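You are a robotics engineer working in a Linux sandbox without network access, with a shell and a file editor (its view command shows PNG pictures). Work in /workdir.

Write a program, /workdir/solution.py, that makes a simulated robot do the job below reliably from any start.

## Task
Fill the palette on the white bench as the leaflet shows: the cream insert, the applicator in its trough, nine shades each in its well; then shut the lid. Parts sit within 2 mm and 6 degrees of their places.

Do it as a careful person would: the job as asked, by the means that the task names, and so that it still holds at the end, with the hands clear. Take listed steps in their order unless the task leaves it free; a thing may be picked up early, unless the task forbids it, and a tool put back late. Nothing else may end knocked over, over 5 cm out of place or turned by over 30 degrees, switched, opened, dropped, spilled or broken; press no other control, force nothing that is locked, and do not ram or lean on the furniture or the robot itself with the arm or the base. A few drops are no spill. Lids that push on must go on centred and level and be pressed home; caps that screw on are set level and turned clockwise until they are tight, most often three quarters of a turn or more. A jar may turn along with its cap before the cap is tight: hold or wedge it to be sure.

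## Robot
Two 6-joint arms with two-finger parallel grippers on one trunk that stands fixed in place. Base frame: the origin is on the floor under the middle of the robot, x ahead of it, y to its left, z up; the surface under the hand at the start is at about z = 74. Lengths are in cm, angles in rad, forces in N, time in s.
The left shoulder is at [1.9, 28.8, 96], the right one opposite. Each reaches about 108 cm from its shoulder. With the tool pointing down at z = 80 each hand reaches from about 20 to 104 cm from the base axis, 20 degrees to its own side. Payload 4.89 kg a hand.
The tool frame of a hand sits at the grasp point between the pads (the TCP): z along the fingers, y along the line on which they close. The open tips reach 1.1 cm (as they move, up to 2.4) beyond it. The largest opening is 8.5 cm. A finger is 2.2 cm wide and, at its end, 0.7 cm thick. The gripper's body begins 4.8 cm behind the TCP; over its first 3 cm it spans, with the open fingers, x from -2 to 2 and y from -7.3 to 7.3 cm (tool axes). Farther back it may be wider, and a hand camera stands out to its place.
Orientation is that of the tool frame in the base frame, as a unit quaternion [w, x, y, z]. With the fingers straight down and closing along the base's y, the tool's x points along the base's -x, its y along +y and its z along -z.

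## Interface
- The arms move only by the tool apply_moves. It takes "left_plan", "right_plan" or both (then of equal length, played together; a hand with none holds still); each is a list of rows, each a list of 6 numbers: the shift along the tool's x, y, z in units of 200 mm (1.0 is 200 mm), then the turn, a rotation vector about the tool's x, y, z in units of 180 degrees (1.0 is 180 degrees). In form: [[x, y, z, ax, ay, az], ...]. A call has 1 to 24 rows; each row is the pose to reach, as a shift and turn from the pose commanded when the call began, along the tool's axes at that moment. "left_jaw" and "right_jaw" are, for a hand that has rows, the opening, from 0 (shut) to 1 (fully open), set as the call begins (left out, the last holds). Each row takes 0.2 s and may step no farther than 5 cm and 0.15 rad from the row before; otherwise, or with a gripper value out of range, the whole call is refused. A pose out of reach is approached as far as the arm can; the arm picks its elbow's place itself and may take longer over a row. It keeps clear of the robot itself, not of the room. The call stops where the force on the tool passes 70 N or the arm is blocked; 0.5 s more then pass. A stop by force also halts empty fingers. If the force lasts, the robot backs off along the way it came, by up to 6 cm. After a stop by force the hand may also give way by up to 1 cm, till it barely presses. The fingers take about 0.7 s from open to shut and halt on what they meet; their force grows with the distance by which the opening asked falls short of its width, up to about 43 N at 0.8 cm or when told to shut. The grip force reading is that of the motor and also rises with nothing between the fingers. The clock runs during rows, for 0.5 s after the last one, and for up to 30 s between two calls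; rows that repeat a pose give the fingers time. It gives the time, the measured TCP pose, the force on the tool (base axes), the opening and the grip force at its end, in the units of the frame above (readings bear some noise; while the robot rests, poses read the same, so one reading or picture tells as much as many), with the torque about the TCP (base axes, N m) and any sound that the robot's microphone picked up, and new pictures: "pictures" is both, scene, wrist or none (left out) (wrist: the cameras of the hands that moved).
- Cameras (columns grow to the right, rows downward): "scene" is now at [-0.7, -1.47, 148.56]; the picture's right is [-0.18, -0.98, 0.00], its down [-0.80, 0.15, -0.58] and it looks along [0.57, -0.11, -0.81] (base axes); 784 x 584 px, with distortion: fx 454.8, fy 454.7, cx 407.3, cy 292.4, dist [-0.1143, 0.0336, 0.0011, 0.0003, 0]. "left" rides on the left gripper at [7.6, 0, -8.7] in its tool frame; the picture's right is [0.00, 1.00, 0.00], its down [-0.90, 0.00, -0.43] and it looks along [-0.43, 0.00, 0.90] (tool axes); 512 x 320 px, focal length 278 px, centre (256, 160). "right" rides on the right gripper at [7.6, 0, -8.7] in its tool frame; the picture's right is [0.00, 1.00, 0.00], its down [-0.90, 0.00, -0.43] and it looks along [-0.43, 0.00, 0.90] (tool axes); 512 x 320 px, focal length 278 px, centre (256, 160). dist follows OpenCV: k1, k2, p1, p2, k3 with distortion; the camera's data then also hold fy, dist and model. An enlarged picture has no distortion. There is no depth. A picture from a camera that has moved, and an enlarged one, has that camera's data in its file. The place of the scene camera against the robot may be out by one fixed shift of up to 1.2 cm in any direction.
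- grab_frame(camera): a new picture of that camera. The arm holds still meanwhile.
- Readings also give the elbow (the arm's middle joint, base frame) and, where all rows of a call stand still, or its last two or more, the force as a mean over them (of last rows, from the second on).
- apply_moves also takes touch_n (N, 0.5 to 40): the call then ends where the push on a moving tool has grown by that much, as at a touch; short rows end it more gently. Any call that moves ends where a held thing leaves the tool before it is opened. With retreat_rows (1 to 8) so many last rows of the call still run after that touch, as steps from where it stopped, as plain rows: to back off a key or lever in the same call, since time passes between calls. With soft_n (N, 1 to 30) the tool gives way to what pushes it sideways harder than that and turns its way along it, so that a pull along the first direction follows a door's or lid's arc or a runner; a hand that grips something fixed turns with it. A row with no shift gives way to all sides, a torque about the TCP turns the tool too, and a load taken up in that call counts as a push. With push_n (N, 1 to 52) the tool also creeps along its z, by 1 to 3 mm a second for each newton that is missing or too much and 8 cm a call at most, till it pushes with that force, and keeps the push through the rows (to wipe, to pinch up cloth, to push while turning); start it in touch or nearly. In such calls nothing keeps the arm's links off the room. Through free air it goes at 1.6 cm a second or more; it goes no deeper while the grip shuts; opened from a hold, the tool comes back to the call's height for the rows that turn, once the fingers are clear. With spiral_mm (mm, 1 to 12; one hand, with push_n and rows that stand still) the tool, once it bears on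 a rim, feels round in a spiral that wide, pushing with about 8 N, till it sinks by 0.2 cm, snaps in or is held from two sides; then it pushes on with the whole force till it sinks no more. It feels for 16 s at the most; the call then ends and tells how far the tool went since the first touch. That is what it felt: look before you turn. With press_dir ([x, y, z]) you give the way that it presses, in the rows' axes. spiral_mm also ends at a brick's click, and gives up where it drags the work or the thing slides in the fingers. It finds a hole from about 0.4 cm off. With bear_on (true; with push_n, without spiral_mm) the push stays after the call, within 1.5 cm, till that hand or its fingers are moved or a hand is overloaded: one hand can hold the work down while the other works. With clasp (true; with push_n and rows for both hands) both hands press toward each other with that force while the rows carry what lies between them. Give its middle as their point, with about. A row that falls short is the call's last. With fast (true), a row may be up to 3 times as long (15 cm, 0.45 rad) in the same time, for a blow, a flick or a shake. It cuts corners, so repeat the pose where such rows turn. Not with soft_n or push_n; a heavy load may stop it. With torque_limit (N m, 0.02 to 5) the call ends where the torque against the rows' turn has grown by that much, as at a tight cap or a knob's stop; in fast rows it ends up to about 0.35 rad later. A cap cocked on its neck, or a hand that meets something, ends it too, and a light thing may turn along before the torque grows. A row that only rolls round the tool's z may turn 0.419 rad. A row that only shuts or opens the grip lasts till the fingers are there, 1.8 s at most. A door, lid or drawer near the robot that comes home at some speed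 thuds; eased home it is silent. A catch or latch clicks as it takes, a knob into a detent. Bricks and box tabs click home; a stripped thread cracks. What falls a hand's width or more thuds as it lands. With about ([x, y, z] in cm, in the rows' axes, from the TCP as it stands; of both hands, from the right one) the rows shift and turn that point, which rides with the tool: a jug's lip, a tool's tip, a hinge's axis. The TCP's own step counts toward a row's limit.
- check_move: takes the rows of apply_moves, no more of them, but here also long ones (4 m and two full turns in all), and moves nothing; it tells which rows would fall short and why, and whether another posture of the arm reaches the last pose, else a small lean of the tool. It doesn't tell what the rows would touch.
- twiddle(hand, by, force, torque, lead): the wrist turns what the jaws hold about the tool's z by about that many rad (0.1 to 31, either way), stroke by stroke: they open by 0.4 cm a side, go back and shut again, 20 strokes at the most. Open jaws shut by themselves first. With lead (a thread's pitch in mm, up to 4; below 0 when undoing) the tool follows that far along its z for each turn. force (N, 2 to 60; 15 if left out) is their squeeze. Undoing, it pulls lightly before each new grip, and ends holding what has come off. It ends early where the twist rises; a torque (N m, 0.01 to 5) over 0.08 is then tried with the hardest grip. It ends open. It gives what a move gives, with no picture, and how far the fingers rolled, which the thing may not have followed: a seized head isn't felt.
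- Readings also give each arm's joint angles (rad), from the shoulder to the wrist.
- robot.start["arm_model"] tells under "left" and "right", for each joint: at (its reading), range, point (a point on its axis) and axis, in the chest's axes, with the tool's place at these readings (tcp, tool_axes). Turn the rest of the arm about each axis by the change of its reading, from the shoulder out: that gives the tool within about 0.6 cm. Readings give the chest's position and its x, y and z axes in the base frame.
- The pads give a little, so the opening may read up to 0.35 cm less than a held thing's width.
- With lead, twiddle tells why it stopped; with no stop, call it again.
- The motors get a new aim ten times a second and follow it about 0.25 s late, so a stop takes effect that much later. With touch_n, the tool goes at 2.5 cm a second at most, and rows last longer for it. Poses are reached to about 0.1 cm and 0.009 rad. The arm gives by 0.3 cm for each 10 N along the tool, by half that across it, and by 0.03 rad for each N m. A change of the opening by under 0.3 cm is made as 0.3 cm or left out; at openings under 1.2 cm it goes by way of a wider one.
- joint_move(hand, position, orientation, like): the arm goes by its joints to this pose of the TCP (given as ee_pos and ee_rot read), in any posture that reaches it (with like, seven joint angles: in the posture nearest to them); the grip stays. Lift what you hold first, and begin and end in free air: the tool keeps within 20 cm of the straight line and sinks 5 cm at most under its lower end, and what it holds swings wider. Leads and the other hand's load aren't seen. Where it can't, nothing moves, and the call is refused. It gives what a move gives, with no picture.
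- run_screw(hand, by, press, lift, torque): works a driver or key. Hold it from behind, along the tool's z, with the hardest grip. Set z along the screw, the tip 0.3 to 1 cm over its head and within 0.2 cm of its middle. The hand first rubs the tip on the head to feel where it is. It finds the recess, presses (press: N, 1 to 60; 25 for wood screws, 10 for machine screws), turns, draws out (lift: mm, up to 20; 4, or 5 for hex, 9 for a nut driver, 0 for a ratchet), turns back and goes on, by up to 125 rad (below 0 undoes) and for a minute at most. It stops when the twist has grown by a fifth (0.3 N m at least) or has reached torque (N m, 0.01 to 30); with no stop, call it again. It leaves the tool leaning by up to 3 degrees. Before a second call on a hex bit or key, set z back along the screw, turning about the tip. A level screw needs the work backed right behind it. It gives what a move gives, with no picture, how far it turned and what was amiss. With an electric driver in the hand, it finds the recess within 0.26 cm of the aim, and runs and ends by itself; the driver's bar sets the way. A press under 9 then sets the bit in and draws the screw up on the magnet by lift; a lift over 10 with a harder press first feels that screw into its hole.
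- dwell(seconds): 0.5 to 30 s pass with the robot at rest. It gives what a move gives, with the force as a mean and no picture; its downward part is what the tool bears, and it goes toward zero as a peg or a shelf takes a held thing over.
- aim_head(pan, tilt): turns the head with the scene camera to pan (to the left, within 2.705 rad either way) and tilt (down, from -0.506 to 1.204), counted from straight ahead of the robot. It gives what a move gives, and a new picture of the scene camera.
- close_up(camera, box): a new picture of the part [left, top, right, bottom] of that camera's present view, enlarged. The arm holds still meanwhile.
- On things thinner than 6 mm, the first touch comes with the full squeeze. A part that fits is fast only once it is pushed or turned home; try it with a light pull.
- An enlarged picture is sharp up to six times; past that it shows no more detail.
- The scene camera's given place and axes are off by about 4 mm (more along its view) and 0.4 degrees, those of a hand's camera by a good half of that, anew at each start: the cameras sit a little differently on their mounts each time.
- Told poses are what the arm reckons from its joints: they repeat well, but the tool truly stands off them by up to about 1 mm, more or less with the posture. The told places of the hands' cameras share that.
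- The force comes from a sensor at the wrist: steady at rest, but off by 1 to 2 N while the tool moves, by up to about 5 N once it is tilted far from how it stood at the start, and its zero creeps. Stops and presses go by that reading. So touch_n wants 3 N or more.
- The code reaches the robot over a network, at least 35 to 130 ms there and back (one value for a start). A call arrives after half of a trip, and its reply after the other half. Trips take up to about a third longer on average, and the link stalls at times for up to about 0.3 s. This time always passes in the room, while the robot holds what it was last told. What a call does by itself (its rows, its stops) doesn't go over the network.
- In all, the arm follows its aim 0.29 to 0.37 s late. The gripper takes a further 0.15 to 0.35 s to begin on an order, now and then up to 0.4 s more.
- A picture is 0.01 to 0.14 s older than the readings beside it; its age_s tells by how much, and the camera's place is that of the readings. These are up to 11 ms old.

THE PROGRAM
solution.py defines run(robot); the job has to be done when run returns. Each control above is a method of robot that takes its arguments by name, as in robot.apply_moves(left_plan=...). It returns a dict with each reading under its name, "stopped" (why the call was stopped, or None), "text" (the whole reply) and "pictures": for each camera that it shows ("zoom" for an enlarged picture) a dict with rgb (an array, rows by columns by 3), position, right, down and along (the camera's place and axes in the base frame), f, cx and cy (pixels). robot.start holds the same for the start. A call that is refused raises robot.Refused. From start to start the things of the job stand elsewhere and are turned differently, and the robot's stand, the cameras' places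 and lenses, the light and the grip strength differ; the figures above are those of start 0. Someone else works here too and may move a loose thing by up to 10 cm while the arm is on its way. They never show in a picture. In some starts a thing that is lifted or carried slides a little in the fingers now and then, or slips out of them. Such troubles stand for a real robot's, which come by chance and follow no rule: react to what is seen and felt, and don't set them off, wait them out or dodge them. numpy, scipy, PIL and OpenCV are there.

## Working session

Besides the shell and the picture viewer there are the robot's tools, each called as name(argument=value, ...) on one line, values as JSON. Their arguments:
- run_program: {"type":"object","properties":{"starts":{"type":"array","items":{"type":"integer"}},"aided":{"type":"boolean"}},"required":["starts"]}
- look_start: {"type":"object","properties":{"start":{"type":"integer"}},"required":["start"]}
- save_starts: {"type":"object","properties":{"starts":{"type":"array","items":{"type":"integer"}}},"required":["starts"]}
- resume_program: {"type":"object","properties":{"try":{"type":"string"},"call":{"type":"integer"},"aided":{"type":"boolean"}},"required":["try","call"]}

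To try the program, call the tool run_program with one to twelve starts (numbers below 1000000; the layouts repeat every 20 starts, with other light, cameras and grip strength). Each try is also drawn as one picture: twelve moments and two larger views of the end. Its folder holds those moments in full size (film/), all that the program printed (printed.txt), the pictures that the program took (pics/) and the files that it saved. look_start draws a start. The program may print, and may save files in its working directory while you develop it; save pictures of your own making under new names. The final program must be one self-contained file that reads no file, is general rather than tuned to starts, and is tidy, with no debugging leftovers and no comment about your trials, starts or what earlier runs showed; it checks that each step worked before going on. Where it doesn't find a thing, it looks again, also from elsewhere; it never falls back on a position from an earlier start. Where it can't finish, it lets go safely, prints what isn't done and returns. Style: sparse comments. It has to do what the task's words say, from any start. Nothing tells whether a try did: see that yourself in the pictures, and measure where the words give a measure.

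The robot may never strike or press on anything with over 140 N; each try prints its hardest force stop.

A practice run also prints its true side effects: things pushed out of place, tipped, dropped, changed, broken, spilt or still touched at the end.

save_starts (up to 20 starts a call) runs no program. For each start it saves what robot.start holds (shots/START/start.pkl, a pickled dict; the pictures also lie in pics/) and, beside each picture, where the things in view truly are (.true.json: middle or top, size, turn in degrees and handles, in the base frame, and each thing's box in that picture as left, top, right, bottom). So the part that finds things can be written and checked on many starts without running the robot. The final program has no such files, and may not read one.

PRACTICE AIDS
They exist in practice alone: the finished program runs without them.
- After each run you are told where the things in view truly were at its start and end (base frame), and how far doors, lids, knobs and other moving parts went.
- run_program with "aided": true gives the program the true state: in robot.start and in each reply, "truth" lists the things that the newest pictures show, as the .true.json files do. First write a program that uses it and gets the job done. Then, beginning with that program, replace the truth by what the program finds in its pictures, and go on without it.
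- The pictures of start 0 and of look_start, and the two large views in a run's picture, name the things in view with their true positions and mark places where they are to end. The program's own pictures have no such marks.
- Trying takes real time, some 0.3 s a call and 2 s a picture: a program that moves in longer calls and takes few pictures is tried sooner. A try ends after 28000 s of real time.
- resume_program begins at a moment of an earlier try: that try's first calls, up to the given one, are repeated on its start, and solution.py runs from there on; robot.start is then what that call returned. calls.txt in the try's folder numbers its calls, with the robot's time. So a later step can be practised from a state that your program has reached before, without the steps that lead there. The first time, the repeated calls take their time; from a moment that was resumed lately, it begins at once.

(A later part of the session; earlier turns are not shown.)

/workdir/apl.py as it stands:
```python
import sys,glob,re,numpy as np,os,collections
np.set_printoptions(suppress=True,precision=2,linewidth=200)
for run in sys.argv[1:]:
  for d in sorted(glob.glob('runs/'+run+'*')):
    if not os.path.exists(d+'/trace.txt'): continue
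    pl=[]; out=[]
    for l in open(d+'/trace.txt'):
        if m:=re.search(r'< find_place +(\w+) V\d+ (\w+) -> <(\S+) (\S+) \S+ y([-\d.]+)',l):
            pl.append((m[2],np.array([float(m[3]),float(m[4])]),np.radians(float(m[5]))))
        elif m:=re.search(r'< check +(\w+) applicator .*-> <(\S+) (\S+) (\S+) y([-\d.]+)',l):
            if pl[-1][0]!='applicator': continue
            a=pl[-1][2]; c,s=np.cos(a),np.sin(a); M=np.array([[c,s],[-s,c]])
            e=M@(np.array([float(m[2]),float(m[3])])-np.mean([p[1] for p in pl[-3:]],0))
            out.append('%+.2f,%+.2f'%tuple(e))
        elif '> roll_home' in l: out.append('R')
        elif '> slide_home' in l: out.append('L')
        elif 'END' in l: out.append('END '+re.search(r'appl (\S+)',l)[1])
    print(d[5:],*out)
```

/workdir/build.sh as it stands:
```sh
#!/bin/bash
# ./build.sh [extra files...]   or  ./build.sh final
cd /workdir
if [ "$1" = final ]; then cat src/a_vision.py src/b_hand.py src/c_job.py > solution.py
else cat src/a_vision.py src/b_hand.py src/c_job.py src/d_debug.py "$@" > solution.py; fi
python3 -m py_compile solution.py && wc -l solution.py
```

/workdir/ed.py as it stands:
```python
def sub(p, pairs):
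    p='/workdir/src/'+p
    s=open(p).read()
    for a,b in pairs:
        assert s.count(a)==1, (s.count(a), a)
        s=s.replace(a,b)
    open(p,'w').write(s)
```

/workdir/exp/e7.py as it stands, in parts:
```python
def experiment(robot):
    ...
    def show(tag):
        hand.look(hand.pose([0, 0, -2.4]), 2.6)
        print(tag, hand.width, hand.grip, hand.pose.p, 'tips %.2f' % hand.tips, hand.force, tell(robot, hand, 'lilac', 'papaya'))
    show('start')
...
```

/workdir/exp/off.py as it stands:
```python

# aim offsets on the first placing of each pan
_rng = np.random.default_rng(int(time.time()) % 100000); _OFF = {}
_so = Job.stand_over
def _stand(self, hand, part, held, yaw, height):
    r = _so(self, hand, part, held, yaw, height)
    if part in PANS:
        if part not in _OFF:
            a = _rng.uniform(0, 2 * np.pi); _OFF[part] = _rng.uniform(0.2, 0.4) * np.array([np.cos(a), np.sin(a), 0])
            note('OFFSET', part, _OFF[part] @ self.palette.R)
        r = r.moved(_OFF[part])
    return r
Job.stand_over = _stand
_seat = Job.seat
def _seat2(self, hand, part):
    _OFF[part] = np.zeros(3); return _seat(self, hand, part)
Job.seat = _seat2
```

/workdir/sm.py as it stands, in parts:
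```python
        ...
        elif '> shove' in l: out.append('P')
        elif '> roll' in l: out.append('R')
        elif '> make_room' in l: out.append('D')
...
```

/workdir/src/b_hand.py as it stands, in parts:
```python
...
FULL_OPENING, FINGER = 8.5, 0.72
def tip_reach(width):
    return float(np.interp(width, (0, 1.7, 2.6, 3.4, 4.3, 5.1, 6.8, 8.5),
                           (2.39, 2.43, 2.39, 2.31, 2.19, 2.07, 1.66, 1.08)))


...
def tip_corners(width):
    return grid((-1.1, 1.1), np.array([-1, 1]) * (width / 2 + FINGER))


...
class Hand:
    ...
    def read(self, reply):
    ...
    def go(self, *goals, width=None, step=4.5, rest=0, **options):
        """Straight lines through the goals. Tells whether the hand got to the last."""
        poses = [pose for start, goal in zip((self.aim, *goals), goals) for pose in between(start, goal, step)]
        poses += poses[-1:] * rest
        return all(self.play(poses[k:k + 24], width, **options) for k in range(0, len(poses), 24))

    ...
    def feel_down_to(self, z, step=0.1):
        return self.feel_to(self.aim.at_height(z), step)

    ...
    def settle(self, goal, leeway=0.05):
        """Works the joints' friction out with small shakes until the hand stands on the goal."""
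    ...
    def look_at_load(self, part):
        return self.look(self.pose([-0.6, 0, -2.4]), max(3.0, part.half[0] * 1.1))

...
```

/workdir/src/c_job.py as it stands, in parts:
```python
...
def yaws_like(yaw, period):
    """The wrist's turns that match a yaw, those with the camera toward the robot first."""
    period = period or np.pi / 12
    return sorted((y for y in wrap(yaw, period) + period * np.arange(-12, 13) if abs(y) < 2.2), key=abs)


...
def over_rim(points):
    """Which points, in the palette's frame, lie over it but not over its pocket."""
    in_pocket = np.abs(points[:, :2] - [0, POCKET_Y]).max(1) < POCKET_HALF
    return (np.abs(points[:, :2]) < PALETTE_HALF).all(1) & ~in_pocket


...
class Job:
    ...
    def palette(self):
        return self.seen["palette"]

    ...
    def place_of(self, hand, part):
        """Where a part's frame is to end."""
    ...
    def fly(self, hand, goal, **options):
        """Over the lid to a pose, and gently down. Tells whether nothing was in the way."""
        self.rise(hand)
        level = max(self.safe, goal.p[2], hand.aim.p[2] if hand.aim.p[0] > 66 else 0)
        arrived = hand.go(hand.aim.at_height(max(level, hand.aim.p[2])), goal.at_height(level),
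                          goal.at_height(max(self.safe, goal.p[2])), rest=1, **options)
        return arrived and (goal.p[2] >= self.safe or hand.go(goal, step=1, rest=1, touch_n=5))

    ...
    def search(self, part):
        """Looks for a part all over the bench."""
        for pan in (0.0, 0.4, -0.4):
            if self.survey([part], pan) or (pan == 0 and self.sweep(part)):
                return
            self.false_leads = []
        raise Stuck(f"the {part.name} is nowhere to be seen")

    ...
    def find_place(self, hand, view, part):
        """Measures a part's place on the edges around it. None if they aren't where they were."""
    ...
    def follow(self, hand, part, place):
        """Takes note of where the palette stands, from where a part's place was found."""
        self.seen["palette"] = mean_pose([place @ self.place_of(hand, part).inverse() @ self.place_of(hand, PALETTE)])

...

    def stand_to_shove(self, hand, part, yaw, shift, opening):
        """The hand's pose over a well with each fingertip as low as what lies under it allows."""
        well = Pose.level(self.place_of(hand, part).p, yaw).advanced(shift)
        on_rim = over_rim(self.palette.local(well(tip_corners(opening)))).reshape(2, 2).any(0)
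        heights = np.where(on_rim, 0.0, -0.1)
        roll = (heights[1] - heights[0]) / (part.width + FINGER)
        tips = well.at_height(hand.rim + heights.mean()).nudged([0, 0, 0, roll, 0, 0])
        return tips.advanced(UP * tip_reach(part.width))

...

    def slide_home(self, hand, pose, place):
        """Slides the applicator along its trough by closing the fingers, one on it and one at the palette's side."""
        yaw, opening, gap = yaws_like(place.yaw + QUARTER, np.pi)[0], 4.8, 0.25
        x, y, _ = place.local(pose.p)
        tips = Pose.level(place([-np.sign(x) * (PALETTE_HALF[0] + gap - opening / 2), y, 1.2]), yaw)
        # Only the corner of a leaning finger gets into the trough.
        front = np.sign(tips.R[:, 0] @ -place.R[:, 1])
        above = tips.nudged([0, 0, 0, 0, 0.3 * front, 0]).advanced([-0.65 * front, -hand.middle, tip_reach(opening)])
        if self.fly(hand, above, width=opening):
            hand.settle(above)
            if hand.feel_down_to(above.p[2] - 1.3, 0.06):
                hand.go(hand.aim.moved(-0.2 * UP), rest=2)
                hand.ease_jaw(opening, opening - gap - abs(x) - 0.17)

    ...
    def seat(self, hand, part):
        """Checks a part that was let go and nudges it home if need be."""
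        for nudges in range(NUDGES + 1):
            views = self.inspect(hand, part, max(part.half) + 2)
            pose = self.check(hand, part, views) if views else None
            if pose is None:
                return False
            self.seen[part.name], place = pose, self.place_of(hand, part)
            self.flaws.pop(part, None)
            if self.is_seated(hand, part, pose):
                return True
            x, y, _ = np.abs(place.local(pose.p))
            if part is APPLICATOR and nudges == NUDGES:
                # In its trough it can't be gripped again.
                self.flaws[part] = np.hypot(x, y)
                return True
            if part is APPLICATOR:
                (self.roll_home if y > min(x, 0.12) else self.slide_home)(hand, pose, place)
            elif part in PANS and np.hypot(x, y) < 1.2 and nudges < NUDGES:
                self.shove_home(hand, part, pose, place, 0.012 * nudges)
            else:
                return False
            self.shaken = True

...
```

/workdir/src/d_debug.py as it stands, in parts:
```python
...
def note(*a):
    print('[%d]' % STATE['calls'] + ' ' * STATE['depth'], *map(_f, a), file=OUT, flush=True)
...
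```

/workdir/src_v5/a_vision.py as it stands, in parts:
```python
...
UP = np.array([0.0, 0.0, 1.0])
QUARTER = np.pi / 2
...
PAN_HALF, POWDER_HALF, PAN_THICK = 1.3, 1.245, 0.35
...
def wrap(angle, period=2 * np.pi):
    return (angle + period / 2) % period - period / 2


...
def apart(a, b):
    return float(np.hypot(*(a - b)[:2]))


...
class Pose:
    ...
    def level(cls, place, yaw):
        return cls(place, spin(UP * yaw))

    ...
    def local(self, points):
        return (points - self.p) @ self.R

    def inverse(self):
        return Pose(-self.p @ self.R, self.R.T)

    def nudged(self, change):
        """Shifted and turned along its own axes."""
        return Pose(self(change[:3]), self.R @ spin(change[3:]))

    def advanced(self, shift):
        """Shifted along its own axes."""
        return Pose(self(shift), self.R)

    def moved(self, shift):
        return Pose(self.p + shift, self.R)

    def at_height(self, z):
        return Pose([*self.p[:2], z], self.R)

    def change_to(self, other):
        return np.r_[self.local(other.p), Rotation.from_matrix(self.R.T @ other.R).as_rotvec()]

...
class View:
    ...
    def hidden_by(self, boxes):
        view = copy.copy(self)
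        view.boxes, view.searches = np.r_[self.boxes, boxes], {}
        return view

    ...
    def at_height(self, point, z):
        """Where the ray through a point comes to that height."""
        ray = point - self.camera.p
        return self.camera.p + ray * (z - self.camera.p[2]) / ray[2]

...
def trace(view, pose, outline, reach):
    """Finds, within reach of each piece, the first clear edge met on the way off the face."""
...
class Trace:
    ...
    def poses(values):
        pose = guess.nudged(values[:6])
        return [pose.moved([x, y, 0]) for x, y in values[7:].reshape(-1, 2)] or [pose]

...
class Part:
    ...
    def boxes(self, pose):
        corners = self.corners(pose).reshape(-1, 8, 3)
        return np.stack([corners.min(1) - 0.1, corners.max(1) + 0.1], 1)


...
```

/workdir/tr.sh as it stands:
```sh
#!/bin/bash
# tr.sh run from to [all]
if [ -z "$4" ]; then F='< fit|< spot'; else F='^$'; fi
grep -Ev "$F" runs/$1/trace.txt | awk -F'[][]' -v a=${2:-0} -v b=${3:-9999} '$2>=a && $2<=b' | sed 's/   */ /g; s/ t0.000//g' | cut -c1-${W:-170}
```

```bash
cd /workdir && sed -i "s/        elif '> roll' in l: out.append('R')/&\n        elif '> slide_home' in l: out.append('L')/" sm.py; python3 sm.py 042 | sed -E 's/(G!){4,}/G!+/g; s/ OVER:[-+?]*( |$)/ O\1/g'; python3 apl.py 042 | sed -E 's/( [-+.0-9,]+)\1+/\1/g'; cat > shv.py <<'EOF'
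import sys,glob,re,numpy as np
for f in sorted(glob.glob(f'runs/{sys.argv[1]}_*/trace.txt')):
    L=open(f).read().splitlines()
    for i,l in enumerate(L):
        m=re.search(r'^\[(\d+)\]\s+> shove_home\s+(\w+) (\w+) <(\S+) (\S+) (\S+) y(\S+) t(\S+)> <(\S+) (\S+) (\S+) y(\S+) t\S+> (\S+)',l)
        if not m: continue
        p=np.array([float(m[k]) for k in (4,5)]); q=np.array([float(m[k]) for k in (9,10)]); a=np.radians(float(m[12]))
        R=np.array([[np.cos(a),-np.sin(a)],[np.sin(a),np.cos(a)]]); off=(p-q)@R
        jaws=[]; feel=res=None; mv=[]
        for k in L[i+1:i+400]:
            if 'feel_to' in k and feel is None: feel=k.split()[-1]
            if ' jaw ' in k: jaws.append(re.search(r'-> (\S+) (\S+) lift (\S+) <\S+ \S+ (\S+)',k).groups())
            if 'is_seated' in k: res=k.split()[-1]; 
            if re.search('> (shove_home|locate|fill|go_over)',k): break
            if 'find_place' in k and len(mv)<2:
                n=re.search(r'-> <(\S+) (\S+) \S+ y(\S+)',k)
                mv.append('%+.2f %+.2f %+.1f'%(*(np.array([float(n[1]),float(n[2])])-q)@R, float(n[3])-float(m[12])) if n else 'none')
            if res: break
        big = len(mv)<2 or 'none' in mv or max(abs(float(v)) for v in mv[1].split()[:2])>0.17
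        if res!='True' or big or len(sys.argv)>2: print(f.split('_start')[1][:3],m[1],m[3][:5].ljust(5),'%+.2f %+.2f t%s'%(*off,m[8]),'lo',m[13],'T' if feel=='True' else '-', 'F',*[j[2][:-1] for j in jaws[:-1]], jaws[1:] and 'z%+.2f'%(float(jaws[-2][3])-2.39-float(m[11])-0.13), '|'.join(mv), res)
EOF
python3 shv.py 042; grep -c "> shove_home" runs/042*/trace.txt
```

```text
042_start100 l inse:g+ appl:g+ ivor:gf-P+ O peac:g-P+ O lemo:g-P+ O pink:g-P+ O cora:g+ mari:g-P+ O lila:g?g+ O berr:g+ coco:g-P-P+ O LID:{heard: click@790}+
      END inse 0.07 appl 0.06 ivor 0.06 peac 0.15 lemo 0.13 pink 0.12 cora 0.05 mari 0.12 lila 0.08 berr 0.03 coco 0.16 pal [47.8, -8.4] -127.0
042_start104 l inse:g+ appl:g+ ivor:g-P-P+ OVER:+--R-L++ O peac:g-P+ O lemo:g-P+ O pink:g+ cora:g-P+ O mari:g-P+ O lila:g+ berr:g-P+ O coco:g-P-P+ O LID:{heard: click@816}+
      END inse 0.05 appl 0.18 ivor 0.13 peac 0.09 lemo 0.11 pink 0.16 cora 0.13 mari 0.09 lila 0.06 berr 0.06 coco 0.06 pal [48.3, -8.9] -91.0
042_start106 l inse:g+ appl:g+ ivor:g-P-P+ O peac:g-P+ OVER:+--R+++ O lemo:g+ pink:g-P-P-P-P-P-P+ O cora:g-P+ O mari:g-P-P+ O lila:g+ berr:g?ASWl{left hand out of reach, approached as @870}
      END inse 0.05 appl 1.04 z+0.8 ivor 0.14 peac 0.13 lemo 0.07 pink 0.12 cora 0.11 mari 0.09 lila 0.14 berr 0.08 coco 23.35 z+0.6 pal [50.9, -2.3] -85.0
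042_start116  inse:g+ appl:g+ ivor:g-P-P+ OVER:+--L++ O peac:g-P+ O lemo:g-P+ OVER:+--L+++-+ O pink:g[LOST@489]+ cora:g-P+ O mari:g-P+ O lila:g-P+ O berr:g-P+ O coco:g-P-P-P+ O LID:{heard: click@964}+
      END inse 0.09 appl 0.10 ivor 0.07 peac 0.06 lemo 0.12 pink 0.06 cora 0.13 mari 0.11 lila 0.06 berr 0.13 coco 0.16 pal [53.0, 2.3] -168.0
042_start117 l inse:g+ appl:g+ ivor:g+ peac:g-P+ O lemo:gf-Pf-P-P+ OVER:+--L+++-+ O pink:g+ cora:g-P+ O mari:g-P-P+ O lila:g-P+ O berr:g-P+ O coco:g+ O LID:{heard: click@860}+
      END inse 0.10 appl 0.13 ivor 0.09 peac 0.04 lemo 0.12 pink 0.14 cora 0.11 mari 0.12 lila 0.06 berr 0.07 coco 0.15 pal [63.8, 0.5] -174.0
042_start118 l inse:Sg+ appl:g+ ivor:g[LOST@146]G!+ O peac:g-P+ O lemo:g[LOST@265]G!g-P-P-P-P+ OVER:+--R+++-+ O pink:g+ cora:g+ mari:g-P+ O lila:g+ berr:g+ coco:g-P+ O LID:{heard: click@798}+
      END inse 0.09 appl 0.16 ivor 0.14 peac 0.13 lemo 0.04 pink 0.11 cora 0.09 mari 0.08 lila 0.10 berr 0.14 coco 0.04 pal [55.0, -16.6] -53.0
042_start100 +0.10,+0.04 END 0.06
042_start104 +0.13,-0.02 +0.18,-0.28 R +0.18,-0.10 L +0.00,-0.07 END 0.18
042_start106 -0.11,-0.03 -0.07,-0.11 -0.08,-0.11 R -0.08,+0.06 END 1.04
042_start116 +0.04,-0.05 -0.17,+0.02 L -0.09,+0.01 -0.33,+0.00 L -0.10,+0.01 END 0.10
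042_start117 +0.05,-0.13 +0.16,-0.08 L +0.07,-0.09 +0.08,-0.08 +0.06,-0.11 +0.08,-0.10 END 0.13
042_start118 +0.01,+0.05 -0.04,+0.35 R -0.04,-0.01 END 0.16
100 707 cocoa +0.05 -0.31 t0.131 lo 0.00 - F -0.2 1.8 3.5 z+0.08 -0.05 +0.01 -0.1|+0.03 -0.00 +0.0 False
104 138 ivory +0.00 -0.16 t0.124 lo 0.00 - F 0.7 0.7 z-0.05 -0.07 -0.07 +0.2|+0.06 +0.56 -0.8 False
104 734 cocoa +0.24 +0.06 t0.118 lo 0.00 - F 0.9 0.7 2.4 z+0.10 -0.01 -0.00 +0.1|+0.02 -0.01 +0.0 False
106 164 ivory +0.00 -0.94 t0.150 lo 0.00 - F 0.1 0.1 -0.1 -0.1 0.0 -0.3 -0.2 z-0.10 +0.04 -0.03 -0.1|+0.01 +0.53 -1.0 False
106 411 pink  -0.20 -0.01 t0.127 lo 0.00 - F -0.3 2.8 z+0.03 +0.01 -0.01 -0.2|-0.02 -0.01 +0.0 False
106 441 pink  -0.19 +0.00 t0.126 lo 0.01 - F 0.7 2.1 z+0.08 +0.00 +0.01 -0.2|-0.02 +0.00 +0.0 False
106 468 pink  -0.19 +0.00 t0.125 lo 0.02 - F 0.1 2.9 z+0.09 -0.01 +0.02 -0.3|-0.01 -0.03 +0.0 False
106 492 pink  -0.19 +0.00 t0.125 lo 0.04 - F -0.6 2.6 z+0.07 +0.02 -0.00 -0.2|-0.01 +0.00 +0.0 False
106 516 pink  -0.17 -0.01 t0.124 lo 0.05 - F -0.4 2.5 z+0.08 -0.02 -0.01 -0.2|-0.04 +0.01 +0.0 False
106 537 pink  -0.17 -0.01 t0.122 lo 0.06 - F -0.9 -0.6 z-0.13 +0.02 -0.02 -0.2|-0.19 -0.03 -0.3 True
106 682 marig -0.24 +0.27 t0.015 lo 0.00 - F -0.7 -0.5 -0.3 z-0.10 -0.01 +0.02 +0.1|+0.01 -0.05 -0.1 False
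116 169 ivory +0.31 -0.19 t0.028 lo 0.00 - F -0.7 -1.0 -0.7 z-0.05 +0.00 +0.05 -0.1|+0.02 -0.05 +0.1 False
116 200 ivory +0.02 -0.10 t0.089 lo 0.01 - F -1.0 -0.6 z-0.07 -0.05 -0.03 +0.5|+0.06 +0.18 -0.3 True
116 862 cocoa +0.30 -0.05 t0.121 lo 0.00 - F -0.2 0.5 3.5 z+0.07 +0.00 +0.05 +0.1|-0.00 -0.01 +0.0 False
116 881 cocoa +0.26 -0.05 t0.123 lo 0.01 - F -0.2 2.1 4.2 z+0.06 -0.01 +0.00 +0.1|+0.01 -0.04 +0.0 False
117 290 lemon -0.24 -0.17 t0.173 lo 0.00 - F -0.1 0.0 z-0.07 none|-0.04 +0.05 +0.4 False
117 318 lemon +0.24 -0.07 t0.121 lo 0.01 - F -0.6 -0.1 0.2 z-0.05 +0.01 -0.02 +0.3|-0.09 -0.02 +0.2 False
117 344 lemon +0.11 +0.03 t0.115 lo 0.02 - F -0.3 1.9 z-0.09 -0.00 -0.01 +0.5|-0.05 +0.40 +0.1 True
117 552 marig -0.22 -0.28 t0.007 lo 0.00 - F 0.0 -0.3 -0.6 z-0.10 +0.06 +0.01 +0.0|+0.03 -0.02 -0.2 False
118 329 lemon -0.01 +0.35 t0.130 lo 0.00 - F 0.4 0.6 2.2 3.8 z+0.07 +0.05 +0.00 -0.1|-0.11 +0.04 +0.0 False
118 355 lemon +0.05 -0.15 t0.203 lo 0.01 - F 2.3 3.4 z+0.09 +0.04 -0.01 -0.2|-0.00 -0.12 +0.0 False
118 385 lemon -0.01 -0.13 t0.182 lo 0.02 - F 1.9 5.4 z+0.05 +0.09 -0.01 -0.2|+0.05 +0.00 -0.1 False
118 409 lemon -0.03 +0.55 t0.149 lo 0.04 - F 0.5 1.0 0.9 0.9 2.7 z-0.07 +0.04 +0.01 -0.2|-0.01 -0.42 -1.0 True
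118 587 marig -0.24 +0.05 t0.137 lo 0.00 - F 0.2 0.1 0.1 z-0.07 -0.03 +0.03 +0.0|-0.07 +0.63 +0.6 True
runs/042_start100/trace.txt:7
runs/042_start104/trace.txt:9
runs/042_start106/trace.txt:12
runs/042_start116/trace.txt:11
runs/042_start117/trace.txt:9
runs/042_start118/trace.txt:7
```

```bash
cd /workdir && W=170 ./tr.sh 042_start118 587 612 | head -24; W=170 ./tr.sh 042_start104 138 165 | head -20
```

```text
[587] < find_place right V159 marigold -> <57.36 -19.19 75.05 y-54.5>
[587] < find_place right V160 marigold -> <57.37 -19.20 75.05 y-54.4>
[587] < find_place right V161 marigold -> <57.36 -19.19 75.05 y-54.3>
[587] < measure marigold (V159 V160 V161) (<57.36 -19.19 75.05 y-54.4>) (0.20 0.20 0.30 0.10 0.10 0.05) 0.20 0.01 -> (<57.26 -18.97 75.25 y-54.6 t0.137> 1.00)
[587] < check right marigold (V159 V160 V161) -> <57.26 -18.97 75.25 y-54.6 t0.137>
[587] < is_seated right marigold <57.26 -18.97 75.25 y-54.6 t0.137> -> False
[587] > shove_home right marigold <57.26 -18.97 75.25 y-54.6 t0.137> <57.36 -19.19 75.05 y-54.4> 0.00
[590] < find_place right V162 marigold -> <57.37 -19.15 75.05 y-54.4>
[594] settle 4 [-0.01 -0.003 0.028 0.001 0.005 0.002]
[595] < feel_to right <57.39 -19.09 77.60 y35.5 t0.031> 0.10 -> False
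[598] settle 3 [ 0.004 -0. 0.018 0.007 -0.002 0.002]
[599] jaw 3.36 -> 3.40 0.10 lift 0.20 <57.38 -19.09 77.51 y36.0 t0.037>
[600] jaw 3.02 -> 3.00 0.00 lift 0.10 <57.38 -19.09 77.50 y36.0 t0.037>
[601] jaw 2.68 -> 2.67 0.00 lift 0.10 <57.38 -19.09 77.50 y36.0 t0.037>
[603] jaw 3.71 -> 3.67 0.10 lift -0.50 <57.37 -19.10 78.10 y36.0 t0.037>
[603] < shove_home -> None
[611] < find_place right V163 marigold -> <57.83 -18.77 75.05 y-53.8>
[611] < find_place right V164 marigold -> <57.84 -18.77 75.05 y-53.6>
[611] < find_place right V165 marigold -> <57.84 -18.74 75.05 y-53.7>
[611] < measure marigold (V163 V164 V165) (<57.84 -18.76 75.05 y-53.7>) (0.20 0.20 0.30 0.10 0.10 0.05) 0.20 0.01 -> (<57.90 -18.75 75.09 y-54.7 t0.009> 1.00)
[611] < check right marigold (V163 V164 V165) -> <57.90 -18.75 75.09 y-54.7 t0.009>
[611] < is_seated right marigold <57.90 -18.75 75.09 y-54.7 t0.009> -> True
[611] < fill -> None
[611] > go_over 
[138] < find_place left V44 ivory -> <52.25 -5.37 75.12 y-90.3>
[138] < find_place left V45 ivory -> <52.27 -5.33 75.12 y-90.5>
[138] < find_place left V46 ivory -> <52.22 -5.35 75.12 y-90.3>
[138] < measure ivory (V44 V45 V46) (<52.24 -5.35 75.12 y-90.4>) (0.20 0.20 0.30 0.10 0.10 0.05) 0.20 0.01 -> (<52.08 -5.35 75.23 y-89.7 t0.124> 0.92)
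[138] < check left ivory (V44 V45 V46) -> <52.08 -5.35 75.23 y-89.7 t0.124>
[138] < is_seated left ivory <52.08 -5.35 75.23 y-89.7 t0.124> -> False
[138] > shove_home left ivory <52.08 -5.35 75.23 y-89.7 t0.124> <52.24 -5.35 75.12 y-90.4> 0.00
[141] < find_place left V47 ivory -> <52.17 -5.28 75.12 y-90.2>
[148] settle 7 [-0.078 0.036 0.041 -0.005 0.006 -0.007]
[149] < feel_to left <52.18 -5.25 77.67 y89.8 t0.027> 0.10 -> False
[156] settle 7 [ 0.082 -0.023 -0.001 0.002 0.007 -0.004]
[157] jaw 3.13 -> 3.15 0.10 lift 0.70 <52.14 -5.37 77.59 y89.8 t0.033>
[158] jaw 2.68 -> 2.64 0.00 lift 0.70 <52.14 -5.37 77.59 y89.8 t0.033>
[160] jaw 3.57 -> 3.57 0.00 lift 0.10 <52.18 -5.36 78.13 y89.8 t0.033>
[160] < shove_home -> None
```

```bash
cd /workdir && cat > exp/watch.py <<'EOF'

# notes every move of the palette
import inspect as _inspect
_play = Hand.play; _PAL = []
def _wplay(self, poses, width=None, **options):
    pal = TRUE.get('papaya palette')
    near = pal and self.rim and apart(poses[-1].p, np.array(pal['centre'])) < 16 and min(poses[-1].p[2], self.pose.p[2]) < 84
    if near: options['pictures'] = 'wrist'
    before, w = self.pose, self.width
    r = _play(self, poses, width, **options)
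    pal = TRUE.get('papaya palette')
    if pal:
        now = np.array([*pal['centre'][:2], pal['yaw'] * 0.1])
        if _PAL and np.abs(now - _PAL[-1]).max() > 0.15:
            note('MOVED', (now - _PAL[-1]).round(1), 'near' if near else 'far', *[f.function for f in _inspect.stack()[1:6] if f.function != 'w'], before, self.pose, w, self.width)
            _PAL.append(now)
        if not _PAL or np.abs(now - _PAL[-1]).max() > 0.05: _PAL.append(now)
    return r
Hand.play = _wplay
EOF
./build.sh exp/off.py exp/watch.py; ls runs/042_start106 runs/042_start106/pics | head -20; grep -n "fill berry" runs/042_start106/trace.txt;  W=170 ./tr.sh 042_start106 790 830 | grep -E "AIM|jaw|settle|feel|check|TRUE|!!" | head -24
```

```text
1626 solution.py
runs/042_start106:
calls.txt
film
film.png
pics
printed.txt
solution.py
trace.txt
views.pkl

runs/042_start106/pics:
000_left.json
000_left.png
000_right.json
000_right.png
000_scene.json
000_scene.png
001_left.json
001_left.png
002_right.json
[790] AIM right berry [ 0.081 -0.343] tips 1.41
[790] TRUE held berry [ 0.142 0.026 -1.815] tilt 1 est <0.03 0.10 -1.78 y-0.0 t0.011>
[794] < feel_to right <48.42 -3.35 77.63 y2.6 t0.002> 0.15 -> False
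[801] settle 7 [ 0.009 0.029 -0.047 -0.004 0. -0.001]
[802] AIM right berry [-0.119 -0.343] tips 0.10
[802] TRUE held berry [ 0.087 -0.061 -1.805] tilt 1 est <0.03 0.10 -1.81 y-0.0 t0.012>
[806] settle 4 [-0.02 -0.003 -0.007 0.006 -0. -0.001]
[807] AIM right berry [-0.015 -0.251] tips 0.06
[807] TRUE held berry [ 0.15 0.004 -1.865] tilt 0 est <0.03 0.10 -1.84 y-0.0 t0.013>
[811] settle 4 [ 0.012 0.002 -0.007 -0.004 0. -0.001]
[812] AIM right berry [-0.115 -0.24 ] tips 0.06
[812] TRUE held berry [ 0.101 0.008 -1.865] tilt 1 est <0.03 0.10 -1.87 y-0.0 t0.012>
[813] jaw 2.68 -> 2.66 0.00 lift -0.70 <48.42 -3.35 77.57 y2.6 t0.006>
[815] jaw 3.40 -> 3.38 0.00 lift -1.20 <48.42 -3.34 78.25 y2.6 t0.006>
[823] < check right berry (V201 V202 V203) -> None
```

run_program(starts=[104,117,118,116], aided=true)

```text
start 104: the program ran to its end; ended at 1405 s after 811 calls; force stops 0; side effects: none; picture: runs/043_start104/film.png
truly, at the start (base frame, cm): papaya palette middle [47.7, -8.8, 74.6], turned -90.0 degrees; nine well insert middle [62.4, -33.0, 75.4], turned -81.0 degrees; square ivory matte pan middle [43.3, 24.1, 75.5], turned -79.0 degrees; round peach metallic pan middle [53.1, -34.5, 75.5], turned -81.0 degrees; square lemon shimmer pan middle [46.1, -28.8, 75.5], turned -81.0 degrees; square pink metallic pan middle [51.8, 11.9, 75.5], turned -79.0 degrees; round coral red matte pan middle [44.6, 17.5, 75.5], turned -79.0 degrees; square marigold satin pan middle [48.3, -42.2, 75.5], turned -81.0 degrees; square lilac matte pan middle [49.2, 25.3, 75.5], turned -79.0 degrees; round berry glitter pan middle [52.0, -27.8, 75.5], turned -81.0 degrees; round cocoa satin pan middle [45.9, 10.8, 75.5], turned -79.0 degrees; sponge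 applicator middle [60.0, 20.5, 75.6], turned -169.0 degrees; papaya palette lid middle [60.6, -8.9, 79.7], turned to 140.0 degrees (shut 0.0, open 140.0); left eyeshadow tray middle [54.0, 19.3, 74.8], turned -79.0 degrees; square fern shimmer pan middle [50.5, 18.6, 75.5], turned -79.0 degrees; square lagoon matte pan middle [54.2, -41.2, 75.5], turned -81.0 degrees
truly, at the end (base frame, cm): papaya palette middle [48.6, -8.8, 74.6], turned -92.0 degrees; nine well insert middle [49.6, -8.9, 74.9], turned -2.0 degrees; square ivory matte pan middle [53.2, -5.6, 74.9], turned -92.0 degrees; round peach metallic pan middle [53.1, -9.1, 74.9], turned -89.0 degrees; square lemon shimmer pan middle [52.9, -12.4, 74.9], turned -93.0 degrees; square pink metallic pan middle [49.7, -5.5, 74.9], turned -93.0 degrees; round coral red matte pan middle [49.6, -8.8, 74.9], turned -79.0 degrees; square marigold satin pan middle [49.5, -12.2, 74.9], turned -92.0 degrees; square lilac matte pan middle [46.4, -5.3, 74.9], turned -92.0 degrees; round berry glitter pan middle [46.2, -8.7, 74.9], turned -84.0 degrees; round cocoa satin pan middle [46.0, -12.1, 74.9], turned -80.0 degrees; sponge applicator middle [42.7, -8.7, 74.7], turned 179.0 degrees; square lagoon matte pan middle [54.2, -41.2, 75.5], turned -81.0 degrees; round cobalt metallic pan middle [47.2, -35.5, 75.5], turned -81.0 degrees; right eyeshadow tray middle [56.7, -33.9, 74.6], turned -81.0 degrees
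truly, parts that move: papaya palette lid turns from 0 (shut) to 140 (open) degrees: 140 at the start, -0 to 140 on the way, -0 at the end

start 117: the program ran to its end; ended at 1381 s after 768 calls; force stops 0; side effects: none; picture: runs/043_start117/film.png
truly, at the start (base frame, cm): papaya palette middle [63.6, 1.0, 74.6], turned -173.0 degrees; nine well insert middle [73.3, -28.7, 75.4], turned -88.0 degrees; square ivory matte pan middle [56.3, 36.7, 75.5], turned -102.0 degrees; round peach metallic pan middle [63.9, -29.0, 75.5], turned -88.0 degrees; square lemon shimmer pan middle [57.7, -22.3, 75.5], turned -88.0 degrees; square pink metallic pan middle [59.5, 22.2, 75.5], turned -102.0 degrees; round coral red matte pan middle [55.0, 30.0, 75.5], turned -102.0 degrees; square marigold satin pan middle [58.1, -35.9, 75.5], turned -88.0 degrees; square lilac matte pan middle [62.2, 35.5, 75.5], turned -102.0 degrees; round berry glitter pan middle [63.7, -22.2, 75.5], turned -88.0 degrees; round cocoa satin pan middle [53.6, 23.4, 75.5], turned -102.0 degrees; sponge applicator middle [70.3, 26.9, 75.6], turned 168.0 degrees; round cobalt metallic pan middle [57.9, -29.1, 75.5], turned -88.0 degrees; square lagoon matte pan middle [64.1, -35.7, 75.5], turned -88.0 degrees; square fern shimmer pan middle [60.9, 28.8, 75.5], turned -102.0 degrees; right eyeshadow tray middle [67.5, -28.8, 74.6], turned -88.0 degrees
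truly, at the end (base frame, cm): papaya palette middle [63.8, 1.0, 74.6], turned -175.0 degrees; nine well insert middle [63.9, -0.1, 74.9], turned 5.0 degrees; square ivory matte pan middle [67.5, -3.1, 74.9], turned -175.0 degrees; round peach metallic pan middle [64.2, -3.4, 74.9], turned -85.0 degrees; square lemon shimmer pan middle [60.8, -3.8, 74.9], turned -175.0 degrees; square pink metallic pan middle [67.2, 0.3, 74.9], turned -85.0 degrees; round coral red matte pan middle [63.8, -0.1, 74.9], turned -98.0 degrees; square marigold satin pan middle [60.5, -0.3, 74.9], turned -87.0 degrees; square lilac matte pan middle [67.0, 3.7, 74.9], turned -85.0 degrees; round berry glitter pan middle [63.7, 3.3, 74.9], turned -157.0 degrees; round cocoa satin pan middle [60.2, 3.0, 74.9], turned -98.0 degrees; sponge applicator middle [63.2, 6.7, 74.7], turned -86.0 degrees; square lagoon matte pan middle [64.1, -35.7, 75.5], turned -88.0 degrees; round cobalt metallic pan middle [57.9, -29.1, 75.5], turned -88.0 degrees; square fern shimmer pan middle [60.9, 28.8, 75.5], turned -101.0 degrees; left eyeshadow tray middle [64.4, 28.1, 74.8], turned -101.0 degrees
truly, parts that move: papaya palette lid turns from 0 (shut) to 140 (open) degrees: 140 at the start, -0 to 140 on the way, -0 at the end

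start 118: the program ran to its end; ended at 1476 s after 848 calls; force stops 0; side effects: none; picture: runs/043_start118/film.png
truly, at the start (base frame, cm): papaya palette middle [63.8, -13.1, 74.6], turned -46.0 degrees; nine well insert middle [65.7, -42.2, 75.4], turned -83.0 degrees; square ivory matte pan middle [50.3, 20.6, 75.5], turned -77.0 degrees; round peach metallic pan middle [56.4, -43.3, 75.5], turned -83.0 degrees; square lemon shimmer pan middle [49.6, -37.2, 75.5], turned -83.0 degrees; square pink metallic pan middle [59.1, 8.7, 75.5], turned -77.0 degrees; round coral red matte pan middle [51.8, 14.0, 75.5], turned -77.0 degrees; square marigold satin pan middle [51.2, -50.7, 75.5], turned -83.0 degrees; square lilac matte pan middle [56.1, 22.0, 75.5], turned -77.0 degrees; round berry glitter pan middle [55.6, -36.5, 75.5], turned -83.0 degrees; round cocoa satin pan middle [53.3, 7.4, 75.5], turned -77.0 degrees; sponge applicator middle [67.1, 17.5, 75.6], turned -167.0 degrees; square lagoon matte pan middle [57.1, -50.1, 75.5], turned -83.0 degrees; round cobalt metallic pan middle [50.4, -44.0, 75.5], turned -83.0 degrees; right eyeshadow tray middle [59.9, -42.9, 74.6], turned -83.0 degrees; square fern shimmer pan middle [57.6, 15.3, 75.5], turned -77.0 degrees
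truly, at the end (base frame, cm): papaya palette middle [68.4, -12.4, 74.6], turned -17.0 degrees; nine well insert middle [68.7, -11.4, 74.9], turned 73.0 degrees; square ivory matte pan middle [66.4, -7.1, 74.9], turned -17.0 degrees; round peach metallic pan middle [69.8, -8.2, 74.9], turned -104.0 degrees; square lemon shimmer pan middle [72.9, -9.2, 74.9], turned -108.0 degrees; square pink metallic pan middle [65.4, -10.4, 74.9], turned -107.0 degrees; round coral red matte pan middle [68.7, -11.4, 74.9], turned -91.0 degrees; square marigold satin pan middle [72.0, -12.5, 74.9], turned -107.0 degrees; square lilac matte pan middle [64.3, -13.7, 74.9], turned -107.0 degrees; round berry glitter pan middle [67.6, -14.6, 74.9], turned -103.0 degrees; round cocoa satin pan middle [70.9, -15.7, 74.9], turned -94.0 degrees; sponge applicator middle [66.7, -18.0, 74.7], turned 70.0 degrees; round cobalt metallic pan middle [50.4, -44.0, 75.5], turned -83.0 degrees; square lagoon matte pan middle [57.1, -50.1, 75.5], turned -83.0 degrees; right eyeshadow tray middle [59.9, -42.9, 74.6], turned -83.0 degrees
truly, parts that move: papaya palette lid turns from 0 (shut) to 140 (open) degrees: 140 at the start, -0 to 140 on the way, -0 at the end

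start 116: the program ran to its end; ended at 1474 s after 817 calls; force stops 0; side effects: none; picture: runs/043_start116/film.png
truly, at the start (base frame, cm): papaya palette middle [52.6, 2.5, 74.6], turned -166.0 degrees; nine well insert middle [60.0, -27.8, 75.4], turned -83.0 degrees; square ivory matte pan middle [48.9, 40.9, 75.5], turned -100.0 degrees; round peach metallic pan middle [50.7, -28.9, 75.5], turned -83.0 degrees; square lemon shimmer pan middle [43.9, -22.9, 75.5], turned -83.0 degrees; square pink metallic pan middle [52.6, 26.5, 75.5], turned -100.0 degrees; round coral red matte pan middle [47.8, 34.2, 75.5], turned -100.0 degrees; square marigold satin pan middle [45.5, -36.4, 75.5], turned -83.0 degrees; square lilac matte pan middle [54.9, 39.9, 75.5], turned -100.0 degrees; round berry glitter pan middle [49.9, -22.2, 75.5], turned -83.0 degrees; round cocoa satin pan middle [46.7, 27.5, 75.5], turned -100.0 degrees; sponge applicator middle [63.3, 31.6, 75.6], turned 170.0 degrees; left eyeshadow tray middle [57.3, 32.6, 74.8], turned -100.0 degrees; square fern shimmer pan middle [53.7, 33.2, 75.5], turned -100.0 degrees; square lagoon matte pan middle [51.5, -35.7, 75.5], turned -83.0 degrees; right eyeshadow tray middle [54.2, -28.5, 74.6], turned -83.0 degrees
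truly, at the end (base frame, cm): papaya palette middle [53.4, 3.3, 74.6], turned -163.0 degrees; nine well insert middle [53.7, 2.3, 74.9], turned 17.0 degrees; square ivory matte pan middle [57.9, 0.1, 74.9], turned -163.0 degrees; round peach metallic pan middle [54.7, -1.0, 74.9], turned -64.0 degrees; square lemon shimmer pan middle [51.5, -2.0, 74.9], turned -71.0 degrees; square pink metallic pan middle [56.9, 3.2, 74.9], turned -73.0 degrees; round coral red matte pan middle [53.7, 2.4, 74.9], turned -87.0 degrees; square marigold satin pan middle [50.4, 1.3, 74.9], turned -73.0 degrees; square lilac matte pan middle [56.0, 6.6, 74.9], turned -73.0 degrees; round berry glitter pan middle [52.8, 5.6, 74.9], turned -92.0 degrees; round cocoa satin pan middle [49.5, 4.6, 74.9], turned -83.0 degrees; sponge applicator middle [51.6, 8.7, 74.7], turned -75.0 degrees; square lagoon matte pan middle [51.5, -35.7, 75.5], turned -83.0 degrees; square fern shimmer pan middle [53.8, 33.2, 75.5], turned -100.0 degrees; left eyeshadow tray middle [57.4, 32.6, 74.8], turned -100.0 degrees; round cobalt metallic pan middle [44.7, -29.6, 75.5], turned -83.0 degrees
truly, parts that move: papaya palette lid turns from 0 (shut) to 140 (open) degrees: 140 at the start, -0 to 140 on the way, -0 at the end
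```

```bash
cd /workdir && python3 sm.py 043 | sed -E 's/(G!){4,}/G!+/g; s/ OVER:[-+?]*( |$)/ O\1/g' | grep -v END; grep -h "MOVED" runs/043*/trace.txt | sed -E 's/  +/ /g; s/ t0\.[0-9]+//g; s/ (seat|_seat2|fill|do|run|_j|_s) / /g;s/ (seat|_seat2|fill|do|run|_j|_s) / /g' | cut -c1-170
```

```text
043_start104 l inse:g+ appl:g+ ivor:g-P+ OVER:+--R++ O peac:g-P+ O lemo:g+ pink:g+ cora:g-P-P+ O mari:g-P+ O lila:g-P+ O berr:g-P+ O coco:g-P+ O LID:{heard: click@797}+
043_start116 l inse:g+ appl:g+ ivor:g-P+ OVER:+--R-L++ O peac:g-P+ O lemo:g+ pink:g[LOST@373]+ cora:g-P+ O mari:g-P-P-Pfff-P+ O lila:g-P+ O berr:g-P+ O coco:g+ O LID:{heard: click@803}+
043_start117 l inse:g+ appl:g+ ivor:g-P+ O peac:g-P+ O lemo:g+ pink:g+ cora:g+ mari:g-P-P+ OVER:+--R+++-+-+++ O lila:g-P+ O berr:g-P+ O coco:g+ O LID:{heard: click@754}+
043_start118 l inse:g+ appl:g+ ivor:g-P-P-Pfff+ OVER:+--R-L++ O peac:g-P+ O lemo:g+ pink:g+ cora:g+ mari:g-P+ O lila:g-P+ O berr:g-P+ O coco:g+ O LID:{heard: click@833}+
[181] MOVED [ 0.7 0. -0.2] near set_jaw ease_jaw shove_home <52.18 -5.34 77.60 y89.4> <52.18 -5.34 77.60 y89.4> 3.51 3.12
[521] MOVED [0.2 0. 0. ] near set_jaw ease_jaw shove_home <49.43 -12.14 77.54 y-3.7> <49.43 -12.14 77.54 y-3.7> 3.27 3.00
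[164] MOVED [-0.5 0.2 0.2] near set_jaw ease_jaw shove_home <56.84 -0.74 77.53 y-75.9> <56.83 -0.74 77.53 y-75.9> 3.03 2.72
[211] MOVED [0.2 0. 0. ] near set_jaw ease_jaw slide_home <46.71 7.19 77.30 y-74.1> <46.74 7.23 77.31 y-74.1> 4.56 4.22
[550] MOVED [0.7 0.3 0.1] near set_jaw ease_jaw shove_home <49.43 0.80 77.41 y-73.6> <49.42 0.80 77.42 y-73.6> 4.28 4.01
[554] MOVED [0.2 0. 0. ] near set_jaw ease_jaw shove_home <49.39 0.81 77.52 y-73.6> <49.37 0.81 77.55 y-73.6> 3.03 2.72
[590] MOVED [0.2 0. 0. ] near set_jaw ease_jaw shove_home <50.54 1.19 77.44 y-73.5> <50.54 1.19 77.44 y-73.5> 3.03 2.72
[244] MOVED [4.7 0.7 2.9] near set_jaw ease_jaw shove_home <64.78 -7.83 77.57 y43.6> <64.77 -7.82 77.55 y43.6> 3.08 2.67
```

```bash
cd /workdir && cat vw.py | head -20; python3 vw.py 042_start118 1 2.0 162
```

```text
import sys, pickle, cv2, numpy as np
from PIL import Image, ImageDraw
def show(run, ids, out='/tmp/v.png', cols=3, scale=1.0):
    L = pickle.load(open(f'{run}/views.pkl','rb'))
    ims=[]
    for i in ids:
        im=Image.fromarray(cv2.imdecode(L[i]['pic']['rgb'],1))
        k=512*scale/im.width
        im=im.resize((int(im.width*k),int(im.height*k)),Image.LANCZOS)
        ImageDraw.Draw(im).text((3,3),f'V{i}',fill=(0,255,0)); ims.append(im)
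    w=max(i.width for i in ims); h=max(i.height for i in ims)
    W=Image.new('RGB',(w*cols,h*((len(ims)+cols-1)//cols)))
    for k,i in enumerate(ims): W.paste(i,((k%cols)*w,(k//cols)*h))
    W.save(out)
if __name__=='__main__':
    import glob
    run=glob.glob('runs/'+sys.argv[1]+'*')[0] if '_' not in sys.argv[1] else 'runs/'+sys.argv[1]
    show(run,[int(a) for a in sys.argv[4:]],cols=int(sys.argv[2]),scale=float(sys.argv[3]))
```

View /tmp/v.png

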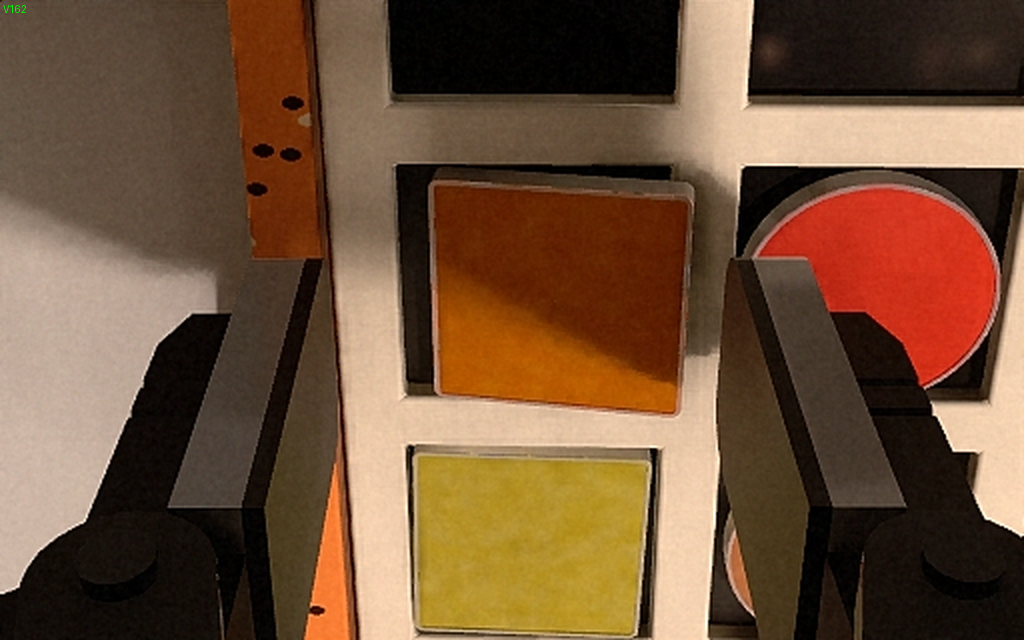

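```bash
cd /workdir && cat > t.py <<'EOF'
from ed import sub
s=open('src/c_job.py').read()
a=s.index("    def stand_to_shove"); b=s.index("    def slide_home")
s=s[:a]+'''    def stroke(self, hand, part, pose, opening):
        """Where the hand begins and ends to push a pan off the ribs, each fingertip as low as it may go."""
        place = self.place_of(hand, part)
        raised = pose.p - place.p - PAN_HALF * pose.R[:, 2]
        across, along, _ = np.abs(raised @ place.R)
        well = Pose.level(place.p, yaws_like(place.yaw + QUARTER * (across > along), np.pi)[0])
        side, (x, y, _) = np.sign(raised @ well.R[:, 1]), well.local(pose.p)
        skew = abs(wrap(pose.yaw - place.yaw, QUARTER)) if part.period else 0.0
        faces = side * y + PAN_HALF * (np.cos(skew) + np.sin(skew)) + 0.3, PAN_HALF - 0.03
        ends = [well.advanced([x, side * (face - opening / 2) - hand.middle, 0]) for face in faces]
        on_rim = over_rim(self.palette.local(np.concatenate([end(tip_corners(opening)) for end in ends])))
        heights = np.where(on_rim.reshape(4, 2).any(0), 0.04, -0.07)
        roll = (heights[1] - heights[0]) / (opening + FINGER)
        tips = [end.at_height(hand.rim + heights.mean()).nudged([0, 0, 0, roll, 0, 0]) for end in ends]
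        return [end.advanced(UP * tip_reach(opening)) for end in tips]

    def shove_home(self, hand, part, pose, lower):
        """Pushes a pan that rests on the ribs with one finger until it drops into its well."""
        opening = 3.8
        if not self.fly(hand, self.stroke(hand, part, pose, opening)[0].moved(0.7 * UP), width=opening):
            return
        view = hand.look_at_load(part).hidden_by(part.boxes(hand.pose.inverse() @ pose))
        if place := self.find_place(hand, view, part):
            pose = place @ self.place_of(hand, part).inverse() @ pose
            self.follow(hand, part, place)
        start, end = (end.moved(-lower * UP) for end in self.stroke(hand, part, pose, opening))
        hand.settle(start.moved(0.5 * UP))
        if not hand.feel_down_to(start.p[2] + 0.08):
            hand.settle(start, 0.025)
            for _ in range(2):
                hand.go(hand.aim.nudged(hand.pose.change_to(end)), step=0.05, rest=2)

'''+s[b:]
open('src/c_job.py','w').write(s)
sub('c_job.py',[("self.shove_home(hand, part, pose, place, 0.012 * nudges)","self.shove_home(hand, part, pose, 0.015 * nudges)")])
EOF
python3 t.py
cat >> exp/watch.py <<'EOF'
_sh = Job.shove_home
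def _sh2(self, hand, part, pose, lower):
    place = self.place_of(hand, part); pal = self.palette
    _sh(self, hand, part, pose, lower)
    s, e = self.stroke(hand, part, pose, 3.8)
    note('SHOVE', part, place.local(pose.p)[:2].round(2), 't%.2f' % pose.tilt, 'lo', lower, 'tips %.2f' % (hand.tips - hand.rim), 'roll %.3f' % e.tilt, 'F', hand.lift, 'err', hand.pose.change_to(e)[:3].round(2))
Job.shove_home = _sh2
EOF
./build.sh exp/off.py exp/watch.py
```

```text
1634 solution.py
```

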